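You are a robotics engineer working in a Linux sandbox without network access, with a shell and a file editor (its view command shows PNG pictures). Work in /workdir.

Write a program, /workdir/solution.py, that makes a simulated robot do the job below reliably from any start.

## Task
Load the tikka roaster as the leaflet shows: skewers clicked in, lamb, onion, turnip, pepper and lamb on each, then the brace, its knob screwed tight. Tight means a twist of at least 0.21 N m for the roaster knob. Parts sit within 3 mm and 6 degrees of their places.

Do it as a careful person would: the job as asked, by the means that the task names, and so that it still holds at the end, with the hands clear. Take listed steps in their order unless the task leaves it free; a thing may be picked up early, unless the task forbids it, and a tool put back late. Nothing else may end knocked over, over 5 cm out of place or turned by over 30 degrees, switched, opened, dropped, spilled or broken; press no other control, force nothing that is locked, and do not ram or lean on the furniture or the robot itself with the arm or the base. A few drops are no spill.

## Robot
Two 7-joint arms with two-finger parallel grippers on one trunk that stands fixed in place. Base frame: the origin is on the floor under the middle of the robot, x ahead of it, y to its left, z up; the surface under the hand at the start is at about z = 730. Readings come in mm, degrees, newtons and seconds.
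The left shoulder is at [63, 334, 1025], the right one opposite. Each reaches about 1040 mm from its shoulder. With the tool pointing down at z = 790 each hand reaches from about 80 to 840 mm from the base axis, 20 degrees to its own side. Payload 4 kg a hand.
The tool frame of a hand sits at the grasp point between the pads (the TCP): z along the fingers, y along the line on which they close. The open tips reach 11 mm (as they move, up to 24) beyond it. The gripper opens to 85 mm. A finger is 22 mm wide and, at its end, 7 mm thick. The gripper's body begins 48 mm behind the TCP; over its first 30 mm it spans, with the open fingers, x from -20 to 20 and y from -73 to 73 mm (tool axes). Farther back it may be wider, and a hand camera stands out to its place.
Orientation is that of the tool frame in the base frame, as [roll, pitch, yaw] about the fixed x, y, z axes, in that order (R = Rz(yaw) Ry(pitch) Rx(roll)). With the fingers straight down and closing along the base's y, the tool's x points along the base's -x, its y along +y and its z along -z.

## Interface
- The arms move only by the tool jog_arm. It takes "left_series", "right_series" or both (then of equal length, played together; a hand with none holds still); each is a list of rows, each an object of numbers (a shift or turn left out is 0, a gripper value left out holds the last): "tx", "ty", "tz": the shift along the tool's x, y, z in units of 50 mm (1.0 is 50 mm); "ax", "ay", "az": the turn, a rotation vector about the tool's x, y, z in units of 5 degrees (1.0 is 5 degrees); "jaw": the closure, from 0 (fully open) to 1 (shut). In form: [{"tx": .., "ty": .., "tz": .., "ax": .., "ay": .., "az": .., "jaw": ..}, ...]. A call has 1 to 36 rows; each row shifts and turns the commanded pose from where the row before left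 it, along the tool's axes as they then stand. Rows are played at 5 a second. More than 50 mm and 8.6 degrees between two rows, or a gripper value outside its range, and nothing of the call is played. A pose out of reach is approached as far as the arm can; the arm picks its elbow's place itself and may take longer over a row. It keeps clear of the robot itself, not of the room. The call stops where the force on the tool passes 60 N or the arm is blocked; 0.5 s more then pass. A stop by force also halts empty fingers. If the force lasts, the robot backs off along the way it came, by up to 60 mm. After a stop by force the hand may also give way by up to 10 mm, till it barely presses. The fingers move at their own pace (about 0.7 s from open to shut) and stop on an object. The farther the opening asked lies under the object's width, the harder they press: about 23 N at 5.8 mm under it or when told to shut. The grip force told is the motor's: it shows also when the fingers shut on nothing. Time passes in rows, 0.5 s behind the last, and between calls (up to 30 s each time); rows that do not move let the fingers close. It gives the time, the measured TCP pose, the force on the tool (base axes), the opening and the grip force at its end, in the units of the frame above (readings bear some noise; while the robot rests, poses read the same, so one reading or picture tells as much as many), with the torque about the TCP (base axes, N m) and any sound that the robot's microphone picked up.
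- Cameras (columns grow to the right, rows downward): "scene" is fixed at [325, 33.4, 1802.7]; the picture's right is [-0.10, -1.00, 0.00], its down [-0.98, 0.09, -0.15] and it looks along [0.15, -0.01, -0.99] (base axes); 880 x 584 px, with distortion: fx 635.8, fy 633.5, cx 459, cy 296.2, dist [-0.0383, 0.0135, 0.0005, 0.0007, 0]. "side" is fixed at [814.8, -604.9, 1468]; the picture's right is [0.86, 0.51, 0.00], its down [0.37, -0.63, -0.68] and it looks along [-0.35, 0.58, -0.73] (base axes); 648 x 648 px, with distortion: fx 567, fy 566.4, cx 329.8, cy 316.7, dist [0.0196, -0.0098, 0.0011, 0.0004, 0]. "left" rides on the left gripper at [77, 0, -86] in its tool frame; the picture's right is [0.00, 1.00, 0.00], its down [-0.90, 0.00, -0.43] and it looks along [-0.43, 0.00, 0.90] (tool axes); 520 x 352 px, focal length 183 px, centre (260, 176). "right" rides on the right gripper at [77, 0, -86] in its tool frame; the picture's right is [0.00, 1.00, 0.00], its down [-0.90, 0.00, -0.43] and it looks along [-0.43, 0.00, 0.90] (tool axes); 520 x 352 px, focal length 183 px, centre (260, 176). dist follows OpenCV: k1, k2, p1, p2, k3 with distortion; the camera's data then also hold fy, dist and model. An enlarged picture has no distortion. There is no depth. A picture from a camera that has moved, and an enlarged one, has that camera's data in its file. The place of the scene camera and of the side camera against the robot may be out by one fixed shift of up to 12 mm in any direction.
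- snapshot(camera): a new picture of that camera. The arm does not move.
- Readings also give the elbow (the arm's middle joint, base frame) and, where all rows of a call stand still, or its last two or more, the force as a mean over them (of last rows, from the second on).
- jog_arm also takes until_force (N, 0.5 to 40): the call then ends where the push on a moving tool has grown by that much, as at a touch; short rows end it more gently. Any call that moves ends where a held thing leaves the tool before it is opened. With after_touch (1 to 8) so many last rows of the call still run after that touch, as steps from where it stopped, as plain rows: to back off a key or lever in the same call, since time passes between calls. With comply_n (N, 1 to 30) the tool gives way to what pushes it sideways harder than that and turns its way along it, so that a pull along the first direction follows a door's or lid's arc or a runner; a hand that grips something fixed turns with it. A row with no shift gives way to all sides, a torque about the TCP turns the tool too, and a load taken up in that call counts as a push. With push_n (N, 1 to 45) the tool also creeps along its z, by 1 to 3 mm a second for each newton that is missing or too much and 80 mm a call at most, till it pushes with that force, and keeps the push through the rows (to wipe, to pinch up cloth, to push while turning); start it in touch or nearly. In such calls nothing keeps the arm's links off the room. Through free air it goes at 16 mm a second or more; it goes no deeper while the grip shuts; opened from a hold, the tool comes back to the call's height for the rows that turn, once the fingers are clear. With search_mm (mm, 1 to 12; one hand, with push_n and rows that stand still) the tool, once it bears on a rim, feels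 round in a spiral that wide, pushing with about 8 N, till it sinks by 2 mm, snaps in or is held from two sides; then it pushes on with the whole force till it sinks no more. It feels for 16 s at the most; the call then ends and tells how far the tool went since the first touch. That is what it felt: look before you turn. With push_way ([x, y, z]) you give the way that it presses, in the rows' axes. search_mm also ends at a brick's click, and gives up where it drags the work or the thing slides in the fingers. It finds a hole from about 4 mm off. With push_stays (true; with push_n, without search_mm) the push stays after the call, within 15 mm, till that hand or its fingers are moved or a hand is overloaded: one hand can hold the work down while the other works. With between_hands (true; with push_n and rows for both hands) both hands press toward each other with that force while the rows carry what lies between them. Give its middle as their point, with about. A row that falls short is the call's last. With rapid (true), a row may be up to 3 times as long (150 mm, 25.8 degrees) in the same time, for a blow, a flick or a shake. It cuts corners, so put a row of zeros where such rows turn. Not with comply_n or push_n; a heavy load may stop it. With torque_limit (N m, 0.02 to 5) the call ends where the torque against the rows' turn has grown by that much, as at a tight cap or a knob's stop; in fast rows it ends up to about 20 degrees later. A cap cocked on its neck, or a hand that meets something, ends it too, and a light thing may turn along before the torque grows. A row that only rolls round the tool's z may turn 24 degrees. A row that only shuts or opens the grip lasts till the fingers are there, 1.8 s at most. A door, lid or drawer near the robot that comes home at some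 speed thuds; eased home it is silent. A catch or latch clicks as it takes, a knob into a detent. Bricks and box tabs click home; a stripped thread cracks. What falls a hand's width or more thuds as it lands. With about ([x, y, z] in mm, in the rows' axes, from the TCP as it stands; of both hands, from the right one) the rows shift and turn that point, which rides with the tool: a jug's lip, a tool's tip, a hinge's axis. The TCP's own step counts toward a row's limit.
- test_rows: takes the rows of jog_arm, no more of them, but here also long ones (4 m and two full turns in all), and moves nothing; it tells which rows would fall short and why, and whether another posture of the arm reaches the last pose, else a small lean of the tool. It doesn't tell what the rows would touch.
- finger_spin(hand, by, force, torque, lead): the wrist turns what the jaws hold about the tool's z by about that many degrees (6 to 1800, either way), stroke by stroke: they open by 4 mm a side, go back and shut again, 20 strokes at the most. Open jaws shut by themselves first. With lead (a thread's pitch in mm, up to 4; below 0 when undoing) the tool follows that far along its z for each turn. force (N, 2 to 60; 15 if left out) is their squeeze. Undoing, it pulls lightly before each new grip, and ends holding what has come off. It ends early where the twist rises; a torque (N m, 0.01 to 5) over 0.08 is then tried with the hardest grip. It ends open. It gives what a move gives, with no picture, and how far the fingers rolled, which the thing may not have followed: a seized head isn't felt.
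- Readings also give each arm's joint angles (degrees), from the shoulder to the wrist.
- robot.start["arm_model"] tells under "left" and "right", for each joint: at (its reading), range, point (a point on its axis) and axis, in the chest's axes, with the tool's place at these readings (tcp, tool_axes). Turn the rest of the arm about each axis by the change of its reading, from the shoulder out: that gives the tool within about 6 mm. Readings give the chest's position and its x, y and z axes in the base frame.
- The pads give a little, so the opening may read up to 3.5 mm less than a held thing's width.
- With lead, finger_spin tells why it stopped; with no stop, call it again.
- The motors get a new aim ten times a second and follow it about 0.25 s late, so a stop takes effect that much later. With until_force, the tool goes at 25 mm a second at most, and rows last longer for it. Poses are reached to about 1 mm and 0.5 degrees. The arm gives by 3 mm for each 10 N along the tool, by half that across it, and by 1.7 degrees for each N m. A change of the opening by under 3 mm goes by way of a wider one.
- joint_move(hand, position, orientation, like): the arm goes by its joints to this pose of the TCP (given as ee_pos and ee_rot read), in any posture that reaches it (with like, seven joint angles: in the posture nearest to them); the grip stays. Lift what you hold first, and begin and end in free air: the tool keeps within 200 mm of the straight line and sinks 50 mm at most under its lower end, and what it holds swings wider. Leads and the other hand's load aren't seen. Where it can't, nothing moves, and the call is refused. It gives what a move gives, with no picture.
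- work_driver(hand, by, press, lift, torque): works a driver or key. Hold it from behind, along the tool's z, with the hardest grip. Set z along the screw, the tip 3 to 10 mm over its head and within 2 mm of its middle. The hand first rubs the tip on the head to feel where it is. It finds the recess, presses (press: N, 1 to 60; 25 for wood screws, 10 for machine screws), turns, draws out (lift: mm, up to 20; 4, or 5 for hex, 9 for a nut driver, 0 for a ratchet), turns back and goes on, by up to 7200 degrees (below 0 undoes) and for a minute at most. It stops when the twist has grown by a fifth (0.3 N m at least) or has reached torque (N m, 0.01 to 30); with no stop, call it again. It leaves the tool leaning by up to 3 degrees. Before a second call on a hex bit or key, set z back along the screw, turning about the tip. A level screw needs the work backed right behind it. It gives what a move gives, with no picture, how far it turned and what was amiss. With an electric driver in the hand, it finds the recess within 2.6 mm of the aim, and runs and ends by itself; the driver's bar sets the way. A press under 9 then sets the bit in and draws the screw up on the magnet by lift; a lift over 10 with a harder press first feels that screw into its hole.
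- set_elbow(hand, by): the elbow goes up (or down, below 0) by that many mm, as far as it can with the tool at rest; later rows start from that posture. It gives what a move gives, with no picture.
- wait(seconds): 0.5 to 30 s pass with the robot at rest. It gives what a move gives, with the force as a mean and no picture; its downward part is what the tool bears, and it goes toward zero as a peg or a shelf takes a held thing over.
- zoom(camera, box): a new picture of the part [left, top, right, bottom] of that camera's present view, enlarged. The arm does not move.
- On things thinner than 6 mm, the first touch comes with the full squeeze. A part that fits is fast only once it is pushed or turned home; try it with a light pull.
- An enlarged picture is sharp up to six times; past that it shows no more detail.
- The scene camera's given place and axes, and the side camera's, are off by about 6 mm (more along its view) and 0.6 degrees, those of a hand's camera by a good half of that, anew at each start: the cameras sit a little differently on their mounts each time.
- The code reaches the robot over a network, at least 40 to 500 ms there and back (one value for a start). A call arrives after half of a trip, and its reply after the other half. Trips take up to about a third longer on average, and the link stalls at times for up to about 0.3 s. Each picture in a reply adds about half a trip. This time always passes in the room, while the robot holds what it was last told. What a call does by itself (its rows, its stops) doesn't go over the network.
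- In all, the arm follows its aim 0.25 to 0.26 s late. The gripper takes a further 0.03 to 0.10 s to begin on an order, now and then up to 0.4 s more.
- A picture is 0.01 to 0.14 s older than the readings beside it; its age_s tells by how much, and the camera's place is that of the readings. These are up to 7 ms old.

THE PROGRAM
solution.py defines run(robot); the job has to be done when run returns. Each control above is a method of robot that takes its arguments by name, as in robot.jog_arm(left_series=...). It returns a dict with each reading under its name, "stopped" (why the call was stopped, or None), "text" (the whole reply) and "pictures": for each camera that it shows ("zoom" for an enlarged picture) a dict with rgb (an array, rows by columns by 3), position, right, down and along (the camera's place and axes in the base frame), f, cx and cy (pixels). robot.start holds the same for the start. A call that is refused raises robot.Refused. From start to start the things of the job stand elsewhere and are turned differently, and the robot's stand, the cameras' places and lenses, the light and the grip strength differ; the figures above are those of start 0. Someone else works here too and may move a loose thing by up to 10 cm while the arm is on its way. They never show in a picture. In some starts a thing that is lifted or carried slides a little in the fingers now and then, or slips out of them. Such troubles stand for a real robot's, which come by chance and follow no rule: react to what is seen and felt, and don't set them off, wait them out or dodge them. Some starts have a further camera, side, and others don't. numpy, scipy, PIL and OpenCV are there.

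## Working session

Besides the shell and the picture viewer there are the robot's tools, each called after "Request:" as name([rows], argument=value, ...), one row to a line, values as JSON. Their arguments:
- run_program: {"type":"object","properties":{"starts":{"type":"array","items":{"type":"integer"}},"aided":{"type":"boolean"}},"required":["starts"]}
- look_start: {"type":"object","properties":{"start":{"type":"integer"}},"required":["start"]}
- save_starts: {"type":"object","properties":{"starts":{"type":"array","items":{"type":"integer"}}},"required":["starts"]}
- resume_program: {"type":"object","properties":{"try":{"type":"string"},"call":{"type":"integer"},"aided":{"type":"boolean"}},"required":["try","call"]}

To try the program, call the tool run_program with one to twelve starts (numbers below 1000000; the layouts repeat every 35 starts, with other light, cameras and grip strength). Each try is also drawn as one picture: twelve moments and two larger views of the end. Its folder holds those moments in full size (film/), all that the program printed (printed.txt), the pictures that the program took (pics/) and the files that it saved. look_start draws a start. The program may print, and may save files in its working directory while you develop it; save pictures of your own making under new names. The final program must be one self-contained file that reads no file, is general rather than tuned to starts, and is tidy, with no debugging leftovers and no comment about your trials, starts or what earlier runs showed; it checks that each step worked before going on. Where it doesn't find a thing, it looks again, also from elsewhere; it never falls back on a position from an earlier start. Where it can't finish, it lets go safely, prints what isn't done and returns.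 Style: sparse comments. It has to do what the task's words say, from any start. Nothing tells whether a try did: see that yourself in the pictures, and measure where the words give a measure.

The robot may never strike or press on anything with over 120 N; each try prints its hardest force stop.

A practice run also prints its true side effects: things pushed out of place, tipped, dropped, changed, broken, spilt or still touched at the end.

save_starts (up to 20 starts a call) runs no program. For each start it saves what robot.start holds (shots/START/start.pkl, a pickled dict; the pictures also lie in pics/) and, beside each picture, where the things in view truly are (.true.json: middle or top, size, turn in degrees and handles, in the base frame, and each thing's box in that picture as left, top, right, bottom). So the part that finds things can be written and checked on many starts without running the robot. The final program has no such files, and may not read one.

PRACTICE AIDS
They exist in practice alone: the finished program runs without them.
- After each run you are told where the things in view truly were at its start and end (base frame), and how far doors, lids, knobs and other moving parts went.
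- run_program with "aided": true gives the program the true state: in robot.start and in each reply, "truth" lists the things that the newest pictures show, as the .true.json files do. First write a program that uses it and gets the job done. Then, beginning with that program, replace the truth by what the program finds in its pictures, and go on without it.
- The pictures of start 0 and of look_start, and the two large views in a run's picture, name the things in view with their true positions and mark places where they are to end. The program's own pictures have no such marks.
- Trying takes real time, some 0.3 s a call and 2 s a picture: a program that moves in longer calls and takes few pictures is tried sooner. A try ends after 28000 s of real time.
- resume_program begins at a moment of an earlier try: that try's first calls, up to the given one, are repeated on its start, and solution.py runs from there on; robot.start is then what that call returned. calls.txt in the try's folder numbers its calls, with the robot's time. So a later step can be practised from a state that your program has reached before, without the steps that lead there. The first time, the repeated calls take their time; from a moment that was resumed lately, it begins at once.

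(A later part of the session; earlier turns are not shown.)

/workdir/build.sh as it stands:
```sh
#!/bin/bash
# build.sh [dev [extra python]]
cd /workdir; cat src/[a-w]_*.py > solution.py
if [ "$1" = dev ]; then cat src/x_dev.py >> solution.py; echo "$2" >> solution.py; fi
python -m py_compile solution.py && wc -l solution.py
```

```bash
cd /workdir; cat src/g_plan.py src/x_dev.py
```

```text
SAFE, HOVER = TABLE + 185, TABLE + 220
FAR = 25.0


def gaps(poses, boxes, obstacles):
    """The least distance, up to FAR, between boxes set at each of the poses and the balls."""
    flat = poses.reshape(-1, 4, 4).astype(np.float32)
    least = np.full(len(flat), FAR)
    low, high = boxes[:, 0].min(0) - FAR - 12, boxes[:, 1].max(0) + FAR + 12
    for first in range(0, len(flat), 200):
        some = flat[first:first + 200]
        local = (obstacles[:, :3].astype(np.float32) - some[:, None, :3, 3]) @ some[:, :3, :3]
        i, j = np.nonzero(((local > low) & (local < high)).all(-1))
        beyond = np.abs(local[i, j, None] - boxes.mean(1)) - np.ptp(boxes, axis=1) / 2
        distance = norm(np.maximum(beyond, 0), axis=-1) + np.minimum(beyond.max(-1), 0)
        np.minimum.at(least, first + i, distance.min(1) - obstacles[j, 3])
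    return least.reshape(poses.shape[:-2])


def crowding(gap):
    return (over(6, gap) / 3) ** 2 + over(FAR, gap) / 80


def extremities(opening, part=None, held=None):
    """Corners of the hand and of its load, in the tool frame."""
    hand = box_corners(hand_boxes(opening)).reshape(-1, 3)
    if part is None:
        return hand
    load = apply(held, part.hulls.reshape(-1, 3))
    return np.concatenate([np.broadcast_to(hand, load.shape[:-2] + hand.shape), load], -2)


def raised(tools, corners, way=UP, level=HOVER):
    """The tool poses, moved along a way until all corners are above a level."""
    short = level - apply(tools, corners)[..., 2].min(-1)
    return shifted(tools, (over(short, 0) / way[..., 2])[..., None] * way)


def between(a, b, count):
    """Poses from a to b, which are turned alike."""
    return a + np.linspace(0, 1, count).reshape((-1,) + (1,) * a.ndim) * (b - a)


def viewpoint(target, R, ahead, height, aside=0.0):
    """Tool poses at a height from which the camera sees a target so many degrees ahead of straight down."""
    camera = R @ MOUNT[:3, 3]
    forward = unit(np.cross(UP, R[..., 1]))
    drop = (height + camera[..., 2] - target[..., 2])[..., None]
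    eye = target + drop * (UP - np.tan(np.radians(ahead))[..., None] * forward) + aside * R[..., 1]
    return frame(eye - camera, R)


class Planner:
    """Rates ways to move; a cost under 1 is easy, over 10 is hardly possible."""

    def __init__(self, scene, arms):
        self.scene, self.arms = scene, arms

    def other_arm_gap(self, arm, wrist, tools):
        other = self.arms[self.arms[0] is arm]
        hand = np.linspace(tools[..., :3, 3], wrist, 3)
        return norm(hand[..., None, :] - other.parked, axis=-1).min((0, -1))

    def posture_cost(self, arm, postures):
        elbow, wrist, tools = arm.kinematics.forward(postures)
        elbow_gap = self.scene.wall_gap(elbow)
        terms = [over(140, elbow_gap) / 40 + over(100, elbow_gap) / 8, over(90, self.scene.wall_gap(wrist)) / 15,
                 over(170, elbow[..., 1] * arm.side) / 80, over(220, wrist[..., 0]) / 50,
                 over(225, self.other_arm_gap(arm, wrist, tools)) / 12, postures[..., 5] < 0]
        return arm.kinematics.strain(postures) + sum(term ** 2 for term in terms)

    def ease(self, arm, path):
        """Postures at the first of a path's poses (its first axis), and their costs along all of it."""
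        postures = arm.kinematics.postures(path)
        cost = self.posture_cost(arm, postures).max(0) + (over(np.ptp(postures, axis=0).max(-1), 70) / 30) ** 2
        return postures[0], cost + np.abs(postures[0] - arm.joints).max(-1) / 400

    def clearance(self, tools, opening, obstacles):
        boxes = hand_boxes(opening)
        corners = apply(tools, box_corners(boxes).reshape(-1, 3))
        flat = np.minimum(self.scene.wall_gap(corners).min(-1) + 2, corners[..., 80:, 2].min(-1) - BOARD)
        return np.minimum(gaps(tools, boxes, obstacles), flat)

    def route_cost(self, arm, start, end):
        """The cost of going straight by the joints between postures."""
        on_way = np.linspace(*np.broadcast_arrays(start, end), 13)
        elbow, wrist, tools = arm.kinematics.forward(on_way)
        corners = apply(tools, extremities(arm.opening, arm.load, arm.load and arm.load.held))
        at = tools[..., :3, 3]
        terms = [over(SAFE, corners[..., 2].min(-1)) / 8, over(np.minimum(at[0], at[-1])[..., 2] - at[..., 2], 35) / 8,
                 over(norm(at - between(at[0], at[-1], 13), axis=-1), 130) / 30]
        for room in (self.scene.wall_gap(corners).min(-1), self.scene.wall_gap(elbow) - 80,
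                     self.scene.wall_gap(wrist) - 55, self.other_arm_gap(arm, wrist, tools) - 190, at[..., 0] - 175,
                     gaps(tools, hand_boxes(arm.opening), self.scene.furniture()[::3])):
            terms.append(over(np.minimum(np.minimum(room[0], room[-1]), FAR), room) / 6)
        return sum(term ** 2 for term in terms).max(0) + np.abs(end - start).max(-1) / 400

    def stations(self, arm):
        """Easy postures in the open to pass through, with their costs."""
        at = grid(np.array([490, 150 * arm.side, HOVER + 150]), (70, 70), 140)
        poses = frame(at[:, :, None, None], down(np.arange(0, 360, 45)[:, None], np.array([0, 25])))
        postures = arm.kinematics.postures(poses)[..., ::2, :].reshape(-1, 7)
        cost = self.posture_cost(arm, postures)
        fair = np.flatnonzero(cost < 2)
        fair = fair[::len(fair) // 120 + 1]
        return postures[fair], cost[fair] + 0.3

    def route(self, arm, path, roundabout=False):
        """Postures that lead to the start of a path, by way of one or two in the open if need be."""
        ends, end_cost = self.ease(arm, path)
        fair = np.argsort(end_cost)[:5]
        ends, end_cost = ends[fair], end_cost[fair]
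        direct = end_cost + self.route_cost(arm, arm.joints, ends) + 100 * roundabout
        routes = [(direct.min(), [ends[direct.argmin()]])]
        if direct.min() > end_cost[0] + 1:
            stops, cost = self.stations(arm)
            there = cost + self.route_cost(arm, arm.joints, stops)
            onward = cost[:, None] + end_cost + self.route_cost(arm, stops[:, None], ends)
            end, onward = ends[onward.argmin(1)], onward.min(1)
            i = (there + onward - cost).argmin()
            routes.append((there[i] + onward[i] - cost[i], [stops[i], end[i]]))
            first, last = np.argsort(there)[:10], np.argsort(onward)[:10]
            total = there[first, None] + self.route_cost(arm, stops[first, None], stops[last]) + onward[last]
            i, j = np.unravel_index(total.argmin(), total.shape)
            routes.append((total[i, j], [stops[first[i]], stops[last[j]], end[last[j]]]))
        return min(routes, key=lambda route: route[0])[1]

    def grips(self, part, skew):
        """Ways to take a part: the opening, the paths (hover, near, grip), the part in the hand, and the costs."""
        poses = part.pose @ frame(R=part.turns)
        R = poses[:, None, :3, :3] @ down(skew, np.array(list(part.tilts), float))
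        turn, tilt, floor = np.nonzero(((R[..., 2, 2] < -0.45) & (np.abs(R[..., 2, 1]) < 0.62))[..., None]
                                       & np.ones(len(part.floors), bool))
        if not len(turn):
            return
        poses, R, floors = poses[turn], R[turn, tilt], np.array(part.floors)[floor] + part.clearance
        handle = apply(poses, part.handle[None])[:, 0]
        across = np.clip(-12 * R[:, 2, 0], -6, 6) * (not part.firm)
        span = part.span(frame(R=spin(2, skew)))
        obstacles = self.scene.obstacles(part)
        for margin, cost in part.margins.items():
            opening = span + margin
            lowest = -11 * np.abs(R[:, 2, 0]) - across * R[:, 2, 0] - (opening / 2 + 6) * np.abs(R[:, 2, 1])
            depth = np.maximum(fingertip(span) + (floors - handle[:, 2] - lowest) / -R[:, 2, 2], 8)
            grip = frame(handle - across[:, None] * R[..., 0] - depth[:, None] * R[..., 2], R)
            held = inverse(grip) @ poses
            near = shifted(grip, 48 * unit(UP - R[:, 2, 1:2] * R[..., 1]))
            cost = cost + np.array(list(part.tilts.values()))[tilt] + (skew != 0) * (1.5 + abs(skew) / 60)
            cost += (over(depth, 21) / 2.5) ** 2 + (R[:, 2, 1] / 0.35) ** 2
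            cost += crowding(self.clearance(between(near, grip, 4), opening, obstacles).min(0))
            cost += np.minimum((over(1, gaps(grip, hand_boxes(opening), part.bumps)) / 2.5) ** 2, 4)
            for missed in part.missed:
                cost += 3 * (R[..., 1] @ missed[:3, 1]) ** 4 * np.maximum(R[..., 2] @ missed[:3, 2], 0) ** 4
            fair = np.flatnonzero(cost < 20)
            for way in (np.broadcast_to(UP, (len(fair), 3)), -R[fair, :, 2]) if len(fair) else ():
                hover = raised(near[fair], extremities(opening, part, held[fair]), way)
                rising = between(hover, near[fair], 9)
                gap = np.minimum(self.clearance(rising, opening + 10, obstacles),
                                 gaps(rising @ held[fair], part.box[None], obstacles)).min(0)
                yield opening, np.array([hover, near[fair], grip[fair]]), held[fair], cost[fair] + crowding(gap) / 2

    def options(self, part, skew, keen):
        for opening, paths, held, cost in self.grips(part, skew):
            for arm in self.arms:
                turn = norm(paths[0, :, :3, :3] - arm.tool[:3, :3], axis=(1, 2))
                total = cost + self.ease(arm, paths)[1].min(-1) + keen * (2 if arm.resting else np.minimum(2 * turn, 1))
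                for i in np.flatnonzero(total < 25):
                    yield Plan(total[i], arm=arm, opening=opening, path=paths[:, i], held=held[i])

    def picking(self, part, goal, keen=0.2):
        """The best arm and grip for a part; relay tells that it has to be put down on the way.
        keen is what it costs to turn a hand, or to call on one that rests."""
        best, known = Plan(np.inf), {}
        for skew in [0, *part.skews]:
            for plan in sorted(self.options(part, skew, keen), key=lambda plan: plan.cost):
                if plan.cost >= best.cost:
                    break
                tilt = round(float(np.degrees(np.arctan2(plan.held[0, 2], -plan.held[2, 2]))))
                if (plan.arm, tilt) not in known:
                    known[plan.arm, tilt] = self.placing(plan.arm, part, plan.held, goal).cost
                onward = known[plan.arm, tilt]
                plan.relay = onward > 5
                plan.cost += min(onward, 5)
                best = min(best, plan, key=lambda plan: plan.cost)
            if best.cost < 2.5 and not skew:
                break
        return best

    def placing(self, arm, part, held, goal):
        """The best seat for a part held like this, the way there (look, over, above, low), and the height to let go."""
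        seated = goal.base.pose @ goal.seats @ inverse(held)
        R, span = seated[:, :3, :3], part.span(held)
        corners = extremities(span, part, held)
        ahead = np.clip(np.degrees(np.arcsin(R[:, 2, 0])) - 12, -5, 32)
        look = raised(viewpoint(goal.base.at + RIM * UP, R, ahead, HOVER), corners)
        above = shifted(seated, (goal.rise + 12) * UP)
        way = np.array([look, raised(above, corners, level=SAFE + 5), above, shifted(seated, goal.slack / 2 * UP)])
        cost = goal.costs + self.ease(arm, way)[1].min(-1)
        cost += 100 * (isinstance(part, Knob) and goal.base is self.scene.roaster and held[2, 2] > -0.995)
        cost -= norm(seated[:, :2, 3] - arm.kinematics.shoulder[:2], axis=-1) / 1000 - 0.7
        fair = np.argsort(cost)[:24]
        obstacles = self.scene.obstacles(part)
        cost = cost[fair] + crowding(self.clearance(between(way[0, fair], way[1, fair], 3), span, obstacles).min(0) - 8)
        heights = np.linspace(goal.rise + 12, 0, int(goal.rise / 8) + 3)
        lowered = shifted(seated[fair, None], heights[:, None] * UP)
        gap = np.minimum.accumulate(self.clearance(lowered, span + 9, obstacles), 1)
        total = cost[:, None] + crowding(gap) + (heights / 90) ** 2 + 100 * (heights > goal.slack)
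        i, j = np.unravel_index(total.argmin(), total.shape)
        path = np.array([*way[:3, fair[i]], lowered[i, j]])
        return Plan(total[i, j], seat=goal.seats[fair[i]], height=heights[j], path=path)

    def best_view(self, arm, poses, cost=0.0):
        cost = cost + self.ease(arm, poses[None])[1].min(-1)
        return poses[(cost + crowding(self.clearance(poses, arm.opening, self.scene.furniture()) - 15)).argmin()]


class Plan:
    def __init__(self, cost, **details):
        self.cost = cost
        self.__dict__.update(details)

import pickle, time, traceback, copy, sys, warnings
np.set_printoptions(suppress=True,precision=1,linewidth=200)
warnings.simplefilter('ignore')
LIMIT=1700; EV=[]; SH=[]; LOGF=open('log.txt','w'); ST={'t':0,'n':0,'truth':None,'pics':0}
def L(*a): print('%6.1f %4d'%(ST['t'],ST['n']),*a,file=LOGF,flush=True)
_print=print
def print(*a,**k):
    if 'file' not in k: L('>>>',*a)
    _print(*a,**k)
def wrap(cls,name):
    def deco(f):
        orig=getattr(cls,name); setattr(cls,name,lambda *a,**k:f(orig,*a,**k))
    return deco
def ptxt(T): return '%s h%.0f t%.0f'%(T[:3,3],bearing(T[:3,0]),np.degrees(np.arctan2(T[2,0],-T[2,2])))
def tru(part):
    T=[t for t in ST['truth'] or [] if part.kind in t['name']]
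    if not T: return ''
    t=min(T,key=lambda t:norm(t['centre']-part.at)); return 'err %s tilt %s'%(part.at-t['centre'],t['tilt'])
CALLS=[]; CMD={}
def stk(s): return [None if x is None else [p.kind for p in x] for x in s.stacks]
@wrap(Arm,'call')
def _(f,s,c,**k):
    if ST['t']>LIMIT: raise TimeoutError
    try: r=f(s,c,**k)
    except s.robot.Refused as e: L('REFUSED',c,e,{a:np.round(b) for a,b in k.items() if a in('position','like')},s.joints); raise
    ST['t']=r.get('t',ST['t']); ST['n']+=1; ST['truth']=r.get('truth') if r.get('pictures') else ST['truth']
    if c=='joint_move': CMD[s.name]=frame(k['position'],Rotation.from_euler('xyz',k['orientation'],degrees=True).as_matrix())
    if c=='jog_arm':
        for row in k[s.name+'_series']:
            v=np.array([row.get(a,0) for a in AXES]); CMD[s.name]=CMD.get(s.name,s.tool)@frame(v[:3]*50,rotation(v[3:]*5))
    if r.get('stopped') or c=='finger_spin': CMD[s.name]=s.tool
    CALLS.append((ST['n'],s.name,c,dict(k,cmd=CMD.get(s.name),tool=s.tool,text=r['text'] if r.get('stopped') or c=='finger_spin' else None),{a:b for a,b in r.items() if a.startswith(s.name) or a in('t','stopped')}))
    h=[l for l in r['text'].splitlines() if l.startswith('heard') or 'reach' in l or 'fingers rolled' in l]
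    if h or r.get('stopped'): L('  ',c,*h,'|',str(r.get('stopped')).replace('the force on the tool changed by as much as was asked','touch').split('; the commanded')[0],s.tool[:3,3],'F',s.reading('force'))
    return r
@wrap(Arm,'look')
def _(f,s,*a,**k):
    o=f(s,*a,**k); o.i=len(SH); SH.append(dict(n=ST['n'],hand=s.name,tool=o.tool,opening=s.opening,mount=s.camera.mount,cal=s.camera.calibrated,cam=s.camera,f=o.f,c=o.centre,truth=ST['truth'],hid=[])); return o
@wrap(Shot,'hide')
def _(f,s,b):
    if hasattr(s,'i'): SH[s.i]['hid']+=list(b)
    return f(s,b)
@wrap(Arm,'swing')
def _(f,s,T,q):
    t=ST['t']; q0=s.joints; f(s,T,q); L('  swing',s.name[0],ptxt(T),'dq %.0f off %.0f dt %.1f'%(abs(q-q0).max(),abs(q-s.joints).max(),ST['t']-t))
@wrap(Arm,'grasp')
def _(f,s,p):
    try: f(s,p)
    finally: L('  grasp',p.kind,'w %.1f F %.1f'%(s.opening,s.squeeze),'force',s.reading('force'))
_fo=fit_outline; Q=[]
def fit_outline(*a):
    x,q=_fo(*a); Q.append(round(float(q),2)); return x,q
def ev(name,obj,before,shots,res,**k): EV.append(dict(name=name,kind=type(obj).__name__,before=before,after=obj.pose,shots=[s.i for s in shots],res=res,**k))
for K in (Skewer,Brace,Knob,Piece):
    @wrap(K,'locate')
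    def _(f,s,shots):
        b=s.pose; Q.clear(); r=f(s,shots); ev('locate',s,b,shots,r); L('  locate',s.kind,r,s.at,'d',s.at-b[:3,3],'lean %.0f'%lean(s.pose),Q,tru(s),'pic',shots[-1].i); return r
@wrap(Part,'follow')
def _(f,s,shot):
        b=s.pose; Q.clear(); r=f(s,shot); ev('follow',s,b,[shot],r); L('  follow',s.kind,'SLID'*int(s.pose is not b),'d',(s.at-b[:3,3])@shot.tool[:3,:3],'turn',turn_between(b,s.pose),Q,tru(s),'pic',shot.i); return r
@wrap(Piece,'measure')
def _(f,s,shots):
    r=f(s,shots); Q.append('m%.2f l%.0f'%(r,lean(s.pose))); return r
@wrap(Roaster,'fit')
def _(f,s,shots,*a,**k):
    b=s.pose; r=f(s,shots,*a,**k); ev('roaster',s,b,shots,r,stacks=stk(s),braced=s.braced)
    L('  roaster q %.2f'%r,s.at[:2],'d',(s.at-b[:3,3])[:2],'%.1f'%turn_between(b,s.pose)[2],'pic',shots[-1].i); return r
@wrap(Roaster,'calibrate')
def _(f,s,cam,shots):
    Q.clear(); r=f(s,cam,shots); e=inverse(MOUNT)@cam.mount; ev('cal',s,s.pose,shots,r); L('calibrate',r,Q,s.at,'%.1f'%bearing(s.pose[:3,0]),e[:3,3],turn_between(MOUNT,cam.mount)); return r
@wrap(Job,'confirm')
def _(f,s):
    part=s.entering[1]; Q.clear(); r=f(s); L('  confirm',part.kind,r,Q[-2:],'pic',len(SH)-1); EV.append(dict(name='confirm',kind=type(part).__name__,after=part.pose,shots=[len(SH)-1],res=r)); return r
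@wrap(Planner,'picking')
def _(f,s,part,goal,*a):
    t=time.time(); p=f(s,part,goal,*a); L('  picking',part.kind,'cost %.2f'%p.cost,*((p.arm.name[0],ptxt(p.path[2]),'open %.0f'%p.opening,'held',p.held[:3,3],'skew %.0f'%((bearing(p.held[1,:3])+45)%90-45),'RELAY'*int(p.relay)) if p.cost<1e9 else ()),'%.1fs'%(time.time()-t))
    if p.cost>4: EV.append(dict(name='hard',scene=copy.deepcopy(s.scene),part=s.scene.parts.index(part),readings={a:b for a,b in s.arms[0].readings.items() if a not in('pictures','truth')}))
    return p
@wrap(Planner,'route')
def _(f,s,arm,path,*a):
    t=time.time(); r=f(s,arm,path,*a); q=arm.joints; c=[]
    for p in r: c.append(round(float(s.route_cost(arm,q,p[None])[0]),1)); q=p
    if len(r)>1 or max(c)>1.5: L('  route',c,'end %.1f'%s.posture_cost(arm,q),arm.joints.round(),q.round(),'%.1fs'%(time.time()-t))
    return r
@wrap(Job,'enter')
def _(f,s,arm,part,goal,seated,h):
    e0=(arm.tool-seated)[:2,3]; r=f(s,arm,part,goal,seated,h); L('  enter',part.kind,r,arm.name[0],ptxt(seated),'want %.0f got %.1f'%(h,arm.tool[2,3]-seated[2,3]),'side',e0,(arm.tool-seated)[:2,3],'F',arm.reading('force'),'sq %.0f'%arm.squeeze); return r
@wrap(Job,'choose')
def _(f,s,kind):
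    p=f(s,kind); L('CHOOSE',p.kind,p.at,'doubt %.2f lean %.0f'%(p.doubt,lean(p.pose)),'left',len(s.roaster.lacking())); return p
@wrap(Job,'take')
def _(f,s,arm,part,plan):
    ST['grip']=plan.path[2]; return f(s,arm,part,plan)
@wrap(Arm,'grasp')
def _(f,s,p): L('  at grip off',(s.tool-ST['grip'])[:3,3]); return f(s,p)
@wrap(Job,'take_stock')
def _(f,s,*a):
    f(s,*a); L('stock',*['%s%s%.1f'%(p.kind[:3],p.at[:2].round().astype(int),p.doubt) for p in s.scene.parts])
@wrap(Job,'put_down')
def _(f,s,arm): L('PUTDOWN',arm.load.kind); return f(s,arm)
@wrap(Job,'photograph')
def _(f,s): L('SURVEY'); return f(s)
_run=run
def run(robot):
    t=time.time()
    try: _run(robot)
    except Exception: L('CRASH',traceback.format_exc()); _print(traceback.format_exc()[-600:])
    L('END real %.0f'%(time.time()-t))
    for x in SH: x['white']=x.pop('cam').white
    for e in EV:
        if 'scene' in e:
            sc=e['scene']; d=dict(vars(sc)); d['parts']=[(type(p).__name__,dict(vars(p))) for p in sc.parts]; d['roaster']=dict(vars(sc.roaster),stacks=stk(sc.roaster)); e['scene']=d
    pickle.dump((SH,EV,CALLS),open('dev.pkl','wb'))
    _print('\n'*3000)
```

```bash
cd /workdir; cat src/h_job.py; cat dev/sum.py dev/ed.py dev/off.py
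```

```text
TILES = [[0, 0, 312, 211], [208, 0, 520, 211]]
SURVEY_SHIFTS = [(0, 0), (50, -80), (-40, 30), (70, 40)]
NUDGES = [0, 0, 0, 2.5, -2.5, 5, -5]
TIGHT = 0.3


class Unfinished(Exception):
    """The job can't be carried on."""


class Job:
    def __init__(self, robot):
        readings = dict(robot.start)
        self.arms = [Arm(robot, readings, name) for name in ("right", "left")]
        self.scene = Scene(wall=frame(self.arms[1].kinematics.shoulder + [0, 150, 0]))
        self.roaster = self.scene.roaster
        self.planner = Planner(self.scene, self.arms)
        self.surveys, self.entering = 0, None

    # Moving

    def withdraw(self, arm):
        """Brings a hand up to hovering height, by the way it went down."""
        legs = [(pose, step) for pose, step in zip(arm.way_out, (12, 40)) if pose[2, 3] > arm.tool[2, 3] + 3]
        arm.way_out = []
        if legs:
            arm.move(*legs)
        free = raised(arm.tool, extremities(arm.opening, arm.load, arm.load and arm.load.held))
        if free[2, 3] > arm.tool[2, 3] + 15:
            arm.move((free, 25))

    def go(self, arm, path):
        self.withdraw(arm)
        for roundabout in (False, True, True):
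            *stops, end = self.planner.route(arm, path, roundabout)
            try:
                for posture in stops:
                    arm.swing(arm.kinematics.forward(posture)[2], posture)
                if np.abs(end - arm.joints).max() > 24:
                    arm.swing(path[0], end)
                elif norm(arm.tool - path[0]) > 0.5:
                    arm.move((path[0], 45))
                return
            except arm.robot.Refused:
                continue
        raise Setback(f"the {arm.name} arm found no way")

    def park(self, arm):
        if not arm.resting:
            self.go(arm, arm.rest[None])

    def travel(self, arm, path):
        for other in self.arms:
            if other is not arm and (self.surveys or other.name == "right"):
                self.park(other)
        self.go(arm, path)

    # Looking

    def photograph(self):
        """Wide and enlarged pictures of the whole counter, from other places each time."""
        shift = SURVEY_SHIFTS[self.surveys % len(SURVEY_SHIFTS)]
        wide, tiles = [], []
        for arm, y in zip(self.arms, (-130, 270)):
            shots = []
            for x, tilt in ((370, 0), (570, 25)):
                self.travel(arm, frame([x + shift[0], y + shift[1], TABLE + 280], down(0, tilt))[None])
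                if arm.opening < 80:
                    arm.set_opening(OPEN)
                shots += [arm.look(box=box) for box in (None, *TILES)]
            if not self.surveys:
                arm.camera.balance(shots, grid(np.array([380, 100, TABLE]), (110, 330), 8))
            wide += shots[::3]
            tiles += [shot for shot in shots if shot not in wide]
        self.surveys += 1
        return wide, tiles

    def take_stock(self, wide, tiles):
        self.scene.parts = [part for kind in dict.fromkeys(self.roaster.lacking())
                            for part in self.scene.search(kind, tiles)]
        points = grid(np.array([430, 60, TABLE]), (130, 300), 4)
        self.scene.bare = points, colour_share("bare", wide, points)

    def get_to_know(self):
        for _ in SURVEY_SHIFTS:
            wide, tiles = self.photograph()
            (wall, wall_seen), (leaflet, leaflet_seen) = find_wall(wide[2:]), find_leaflet(wide)
            if wall_seen > 0.4 and leaflet_seen > 0.4 and self.roaster.find(wide):
                break
        else:
            raise Unfinished("the roaster and its leaflet weren't found")
        self.scene.wall, self.scene.leaflet = wall, leaflet
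        for arm in self.arms[::-1]:
            self.calibrate(arm)
        self.scene.wall, self.scene.leaflet = find_wall(wide[2:])[0], find_leaflet(wide)[0]
        self.take_stock(wide, tiles)

    def calibrate(self, arm):
        """Finds how the hand's camera sits on its mount, from several views of the empty roaster."""
        for _ in range(4):
            shots = []
            for turn, tilt, aside in ((-60, 5, 90), (0, 45, -70), (0, 22, 0), (60, 5, -90)):
                turned, more = (a.ravel() for a in np.meshgrid(np.arange(-60, 61, 15), np.arange(-20, 31, 10)))
                R = down(bearing(self.roaster.at - arm.kinematics.shoulder) + turn + turned, tilt + more)
                poses = viewpoint(self.roaster.at + RIM * UP, R, tilt + more - 14, HOVER + 15, aside)
                self.travel(arm, self.planner.best_view(arm, poses, (turned / 80) ** 2 + (more / 25) ** 2)[None])
                shots.append(arm.look(self.roaster.at + 30 * UP, 125))
            if self.roaster.calibrate(arm.camera, shots):
                return
            if not self.roaster.find([arm.look()]):
                self.roaster.find(self.photograph()[0])
        raise Unfinished(f"the {arm.name} camera couldn't be set by the roaster")

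    def see_roaster(self, arm):
        """Brings the roaster's place up to date; returns the picture, or None if it has been moved."""
        before = self.roaster.pose
        shot = arm.look_past_load(self.roaster.at + 30 * UP, 125)
        if self.roaster.fit([shot], [4, 2.5, 1.5, 1]) > 0.35 and norm((self.roaster.pose - before)[:3, 3]) < 5:
            return shot
        self.roaster.pose = before
        self.find_roaster(arm.look_past_load())
        return None

    def find_roaster(self, shot):
        if self.roaster.find([shot]):
            self.roaster.find_turn([shot], 2)
            self.roaster.fit([shot], [4, 2.5, 1.5])

    def see_load(self, arm):
        part = arm.load
        part.follow(arm.look(part.at, part.radius))
        part.held = inverse(arm.tool) @ part.pose

    def look_again(self, arm, part):
        """Searches the neighbourhood for a part that isn't where it was."""
        self.scene.parts.remove(part)
        shots = [arm.look(), arm.look(part.at, 170)]
        if isinstance(part, Skewer):
            self.scene.parts = [other for other in self.scene.parts if not isinstance(other, Skewer)]
        for found in self.scene.search(type(part), shots, part.at, 170):
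            new = all(norm((found.at - other.at)[:2]) > 22 for other in self.scene.parts)
            if new and found.doubt < 0.7 and part.doubt < 1.2:
                found.missed, found.doubt = part.missed, part.doubt + 0.3
                self.scene.parts.append(found)

    def choose(self, kind):
        """The next part of a kind; an awkward one goes first, while there is a choice of places for it."""
        for again in range(len(SURVEY_SHIFTS)):
            known = [part for part in self.scene.parts if type(part) is kind and part.doubt < (1.5 if again else 0.8)]
            known = sorted(known, key=lambda part: part.doubt)[:self.roaster.lacking().count(kind)]
            if known:
                return max(known, key=lambda part: lean(part.pose) / 60 - part.doubt - len(part.missed))
            wide, tiles = self.photograph()
            self.see_dish(wide)
            self.take_stock(wide, tiles)
        raise Unfinished(f"no {kind.kind} was found")

    def see_dish(self, shots):
        """Checks by its rim that the roaster still stands where it stood."""
        before = self.roaster.pose
        rim = placed(before, self.roaster.outline(UP)[:72])
        shots = [shot for shot in shots if np.isfinite(views_of([shot], rim[:, :3], 1.4)).mean() > 0.5]
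        if shots and edge_score(shots, rim, np.eye(4), 3) < 0.35:
            self.find_roaster(shots[0])

    # Taking

    def examine(self, plan, part):
        """Two close views of a part, the second from above the grip."""
        arm, hover = plan.arm, plan.path[0]
        aside = self.planner.best_view(arm, shifted(hover, np.outer([-80, 80], unit(hover[:3, 1] * [1, 1, 0]))))
        self.travel(arm, np.array([aside, *plan.path]))
        if arm.opening < 60:
            arm.set_opening(70)
        shots = [arm.look(part.at, max(part.radius, 75))]
        arm.move((hover, 40))
        self.see_dish([arm.look()])
        return shots + [arm.look(part.at, max(part.radius, 75))]

    def locate(self, arm, part, shots):
        before = part.pose
        if not part.locate(shots):
            part.pose = before
            self.withdraw(arm)
            self.look_again(arm, part)
            raise Setback(f"the {part.kind} isn't where it was seen")

    def plan_pick(self, part, keen):
        plan = self.planner.picking(part, self.roaster.goal(part), keen)
        if plan.cost > 16:
            part.doubt += 0.3
            raise Setback(f"there is no safe grip on the {part.kind}")
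        return plan

    def pick(self, part):
        plan = self.plan_pick(part, 0.2)
        try:
            shots = self.examine(plan, part)
            self.locate(plan.arm, part, shots)
            plan = self.plan_pick(part, 0.5)
            for _ in range(2):
                arm = plan.arm
                self.travel(arm, plan.path)
                arm.way_out = [plan.path[1], plan.path[0]]
                arm.move((plan.path[1], 35), opening=plan.opening)
                shots.append(arm.look(part.at, part.radius))
                self.locate(arm, part, shots)
                plan = self.plan_pick(part, 3)
                if plan.arm is arm and norm(turn_between(arm.tool, plan.path[1])) < 18:
                    self.take(arm, part, plan)
                    return plan
            raise Setback(f"the way the {part.kind} lies is unclear")
        except Setback:
            if part in self.scene.parts and plan.arm.load is None:
                part.missed.append(plan.path[2])
            raise

    def take(self, arm, part, plan):
        _, near, grip = plan.path
        out = unit((near - grip)[:3, 3])
        if norm((arm.tool - near)[:3, 3]) > 2 or abs(arm.opening - plan.opening) > 3:
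            arm.move((near, 10), opening=plan.opening)
        on_floor = isinstance(part, Brace)
        free = arm.jog((shifted(grip, 28 * out), 5), until_force=4) and arm.jog((shifted(grip, 5 * out), 4), until_force=4)
        if not (free and arm.jog((shifted(grip, -5 * on_floor * out), 1.5), until_force=3.5)):
            if (arm.tool - grip)[:3, 3] @ out > 4:
                raise Setback(f"a finger met something beside the {part.kind}")
            arm.move((shifted(arm.tool, (fingertip(part.width) - fingertip(plan.opening) + 0.4) * out), 2))
        part.pose = grip @ plan.held
        if isinstance(part, (Skewer, Brace)) and part.at[2] > BOARD + 8 and lean(part.pose) < 10:
            part.origin = part.pose
            self.scene.puck = part.pose if on_floor else None
        try:
            arm.grasp(part)
        except Setback:
            arm.set_opening(plan.opening)
            raise
        self.withdraw(arm)

    # Fitting

    def put_down(self, arm):
        part = arm.load
        plan = self.planner.placing(arm, part, part.held, self.scene.resting_place(part))
        _, over_it, above, low = plan.path
        self.travel(arm, plan.path[1:])
        arm.way_out = [above, over_it]
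        arm.move((above, 30))
        arm.align(above)
        arm.jog((shifted(low, 8 * UP), 5), (shifted(low, -4 * UP), 1.5), until_force=3.5)
        arm.move((shifted(arm.tool, UP), 2))
        arm.release(12)
        part.missed = []
        self.withdraw(arm)

    def enter(self, arm, part, goal, seated, height):
        """Lowers a part onto its seat; returns whether it got far enough to be let go."""
        def at(height):
            return shifted(seated, height * UP)

        arm.heard = ""
        if isinstance(part, Piece):
            if arm.jog((at(goal.rise + 3), 5), (at(goal.rise - 16), 2), until_force=4):
                arm.jog((at(height), 5), until_force=6)
            return arm.tool[2, 3] - seated[2, 3] < goal.rise - 11
        arm.jog((at(goal.rise + 3), 4), (at(-10), 1.2), until_force=12 if isinstance(part, Skewer) else 4)
        home = arm.tool[2, 3] - seated[2, 3] < max(goal.slack, 3.5 if isinstance(part, Skewer) else 1)
        if isinstance(part, Skewer):
            return "snap" in arm.heard or home and not arm.jog((shifted(arm.tool, 7 * UP), 0.7), until_force=3)
        return home

    def bring(self, arm, plan, goal, by_sight, nudge):
        """Carries the load to just above its seat; returns the tool's pose at the seat, or None if the roaster moved."""
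        part = arm.load
        self.travel(arm, plan.path)
        if by_sight:
            self.see_load(arm)
        for last in (False, True):
            if self.see_roaster(arm) is None:
                return None
            seated = self.roaster.pose @ plan.seat @ inverse(part.held)
            seated = shifted(seated, nudge * unit(np.cross(UP, seated[:3, 1])))
            above = shifted(seated, (goal.rise + 12) * UP)
            arm.way_out = [above, raised(above, extremities(arm.opening, part, part.held), level=SAFE + 5)]
            if not last:
                arm.move((arm.way_out[1], 35), (above, 25))
        arm.align(above)
        return seated

    def place(self, arm):
        part = arm.load
        goal, gripped, misses = self.roaster.goal(part), part.held, 0
        for _ in range(len(NUDGES) + 3):
            part.held = gripped
            plan = self.planner.placing(arm, part, gripped, goal)
            if plan.cost > 14 or misses == len(NUDGES):
                break
            try:
                seated = self.bring(arm, plan, goal, misses != 1, NUDGES[misses])
            except Setback:
                if not arm.holding:
                    raise
                goal.shun(plan.seat)
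                continue
            if seated is None:
                continue
            self.entering = arm, part, plan
            if self.enter(arm, part, goal, seated, plan.height):
                if isinstance(part, Knob):
                    return self.tighten(arm)
                arm.release(9)
                if not self.confirm():
                    raise Setback(f"the {part.kind} doesn't show in its place")
                return
            print(f"The {part.kind} didn't go in; looking again.")
            self.withdraw(arm)
            self.entering, misses = None, misses + 1
        raise Setback(f"the {part.kind} couldn't be fitted from this grip")

    def confirm(self):
        """Looks whether the part last brought to the roaster sits there."""
        (arm, part, plan), self.entering = self.entering, None
        self.scene.parts.remove(part)
        self.withdraw(arm)
        arm.move((plan.path[0], 40), opening=70)
        for _ in range(2):
            shot = self.see_roaster(arm)
            part.pose = self.roaster.pose @ plan.seat
            if shot and part.shows(shot):
                self.roaster.add(part, plan.seat)
                return True
        return False

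    def tighten(self, arm):
        knob, arm.load, self.entering = arm.load, None, None
        for _ in range(8):
            reply = arm.call("finger_spin", hand=arm.name, by=1800, force=15, torque=TIGHT, lead=1.25)
            if reply["stopped"]:
                break
        self.roaster.tight = "torque" in (reply["stopped"] or "")
        arm.set_opening(50)
        self.scene.parts.remove(knob)
        if not self.roaster.tight:
            raise Unfinished("the knob didn't come tight")

    def recover(self):
        for arm in self.arms:
            if arm.load and arm.holding:
                self.entering = None
                self.withdraw(arm)
                self.put_down(arm)
            elif arm.load:
                lost = arm.load
                arm.release(12)
                if self.entering:
                    self.confirm()
                else:
                    self.withdraw(arm)
                    self.look_again(arm, lost)
            self.withdraw(arm)

    def carry_out(self):
        self.get_to_know()
        setbacks = 0
        while self.roaster.lacking():
            left = len(self.roaster.lacking())
            try:
                self.recover()
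                plan = self.pick(self.choose(self.roaster.lacking()[0]))
                if plan.relay:
                    self.put_down(plan.arm)
                else:
                    self.place(plan.arm)
            except Setback as setback:
                print(f"Trying again: {setback}.")
            setbacks = 0 if len(self.roaster.lacking()) < left else setbacks + 1
            if setbacks > 10:
                raise Unfinished(f"the next {self.roaster.lacking()[0].kind} couldn't be fitted")

    def stand_back(self):
        for step in (self.recover, self.recover, *(lambda arm=arm: self.park(arm) for arm in self.arms)):
            try:
                step()
            except Setback as setback:
                print(f"While standing back: {setback}.")


def run(robot):
    job = Job(robot)
    try:
        job.carry_out()
    except (Unfinished, Setback) as reason:
        print(f"Stopped: {reason}.")
    job.stand_back()
    lacking = [kind.kind for kind in job.roaster.lacking()]
    print("Not done: " + ", ".join(lacking) if lacking else "The roaster is loaded and its knob is tight.")
import sys,glob,re
for d in sorted(glob.glob('/workdir/runs/%s_*'%sys.argv[1]),key=lambda d:int(d.split('start')[1])):
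    L=open(d+'/log.txt').read().splitlines(); out=[]; last=None
    for l in L:
        m=None
        if '>>>' in l: m=l.split('>>>')[1].strip().replace('Trying again: ','').replace('the ','').replace('The ','')
        elif 'CRASH' in l: m='CRASH '+L[-3][:120]
        elif 'REFUSED' in l: m='REF'
        elif 'PUTDOWN' in l: m='PD'
        elif 'SURVEY' in l and not l.startswith('   0.0'): m='SURV'
        elif 'thud' in l: m='thud'
        if m:
            m=m[:60].rstrip('.')
            seen=[o for o in out[-4:] if o[1]==m]
            if seen: seen[0][2]+=1
            else: out.append([l.split()[0].split('.')[0],m,1])
    n=int(sys.argv[2]) if len(sys.argv)>2 else 14
    print(d.split('start')[1],'['+L[-1].split()[0]+']:','; '.join('%s %s%s'%(t,m,' x%d'%c if c>1 else '') for t,m,c in (out if len(out)<=n else out[:n-3]+[['','...',1]]+out[-3:])))
def sub(f,a,b):
    f='/workdir/src/'+[x for x in __import__('os').listdir('/workdir/src') if x.startswith(f+'_')][0]
    s=open(f).read(); assert s.count(a)==1,(f,s.count(a),a); open(f,'w').write(s.replace(a,b))
def cut(f,a,b,new):
    """replace from the start of a up to (not including) b"""
    f='/workdir/src/'+[x for x in __import__('os').listdir('/workdir/src') if x.startswith(f+'_')][0]
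    s=open(f).read(); assert s.count(a)==1,(f,s.count(a),a); i=s.index(a); j=len(s) if b is None else s.index(b,i+1); open(f,'w').write(s[:i]+new+s[j:])
import sys,os,glob,pickle,json,time,warnings
sys.path.insert(0,'/workdir/dev')
from util import montage,gam,data
import numpy as np
np.set_printoptions(suppress=True,precision=2,linewidth=170)
for f in sorted(glob.glob('/workdir/src/[a-w]_*.py')): exec(compile(open(f).read(),f,'exec'))
warnings.simplefilter('ignore')
RUNS=sorted(glob.glob('/workdir/runs/01[34]_*'))
def shots(d,cal=True):
    S,L=data(d); cams={h:Camera() for h in ('left','right')}; out=[]
    if cal and os.path.exists(d+'/mount.pkl'):
        for h,m in pickle.load(open(d+'/mount.pkl','rb')).items(): cams[h].mount=m; cams[h].calibrated=True
    for h in cams:
        G=grid(np.array([380,100,730.]),(110,330),8); cams[h].white=np.nanmedian(np.vstack([Shot(c,cams[h],c['T'],c['w']).colours(G).reshape(-1,3) for c in S if c['hand']==h and c['tag']=='survey']),0).astype(np.float32)
    for c in S:
        if c['hand']=='scene': continue
        s=Shot(c,cams[c['hand']],c['T'],c['w']); s.tag=c['tag']; s.hand=c['hand']; s.thing=c.get('thing'); s.truth=c['truth']; out.append(s)
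    return out,cams,[c['truth'] for c in S if c['hand']=='scene']
def draw(s,P=None,k=1,col=(255,0,0),im=None,mask=False):
    if im is None:
        im=gam(s.rgb).copy()
        if mask: im[np.isnan(s.log[...,0])]+=np.uint8([0,40,0])
        im=cv2.resize(im,None,fx=k,fy=k,interpolation=cv2.INTER_AREA if k<1 else cv2.INTER_CUBIC)
    if P is not None:
        for u in s.project(np.asarray(P)[...,:3].reshape(-1,3)):
            if np.isfinite(u).all() and abs(u).max()<5000: cv2.circle(im,tuple(np.int32((u*k-.5)*16)),12,col,-1,cv2.LINE_AA,4)
    return im
class Run:
    def __init__(s,d):
        s.d=d=d if '/' in d else '/workdir/runs/'+d.replace('_','_start'); s.SH,s.EV,s.CALLS=pickle.load(open(d+'/dev.pkl','rb'))
        s.files=sorted([f for f in glob.glob(d+'/pics/*.png') if '/000_' not in f],key=lambda f:int(os.path.basename(f).split('_')[0])); s.name=d.split('start')[1]
    def shot(s,i,hide=True):
        x=s.SH[i]; c=Camera(); c.mount=x['mount']; c.calibrated=x['cal']; c.white=x['white']
        o=Shot(dict(rgb=cv2.imread(s.files[i])[...,::-1].copy(),f=x['f'],cx=x['c'][0],cy=x['c'][1]),c,x['tool'],x['opening']); o.truth=x['truth']; o.opening=x['opening']; o.n=x['n']; o.hand=x['hand']
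        if hide and x['hid']: o.hide(x['hid'])
        return o
def runs(p): return [Run(d) for d in sorted(glob.glob('/workdir/runs/%s_*'%p),key=lambda d:int(d.split('start')[1]))]
KINDS={k.__name__:k for k in (Skewer,Brace,Knob,*FOODS)}
def near(truth,kind,at): return min([t for t in truth if kind.lower() in t['name']],key=lambda t:norm(t['centre']-at))
def rebuild(e):
    d=e['scene']; sc=Scene(None); sc.__dict__.update(d); r=Roaster(); r.__dict__.update(d['roaster'])
    r.stacks=[None if x is None else [globals()[k.capitalize()](np.eye(4)) for k in x] for x in r.stacks]; sc.roaster=r; sc.parts=[]
    for k,v in d['parts']:
        p=KINDS[k](v['pose']); p.__dict__.update({a:b for a,b in v.items() if a in('doubt','floors','bumps','missed')}); sc.parts.append(p)
    rd=dict(e['readings']); arms=[Arm(None,rd,n) for n in('right','left')]
    return sc,arms,Planner(sc,arms),sc.parts[e['part']]
def ptxt(T): return '%s h%.0f t%.0f'%(T[:3,3].round(),bearing(T[:3,0]),np.degrees(np.arctan2(T[2,0],-T[2,2])))
```

```bash
cd /workdir; ./build.sh dev
```

```text
1834 solution.py
```

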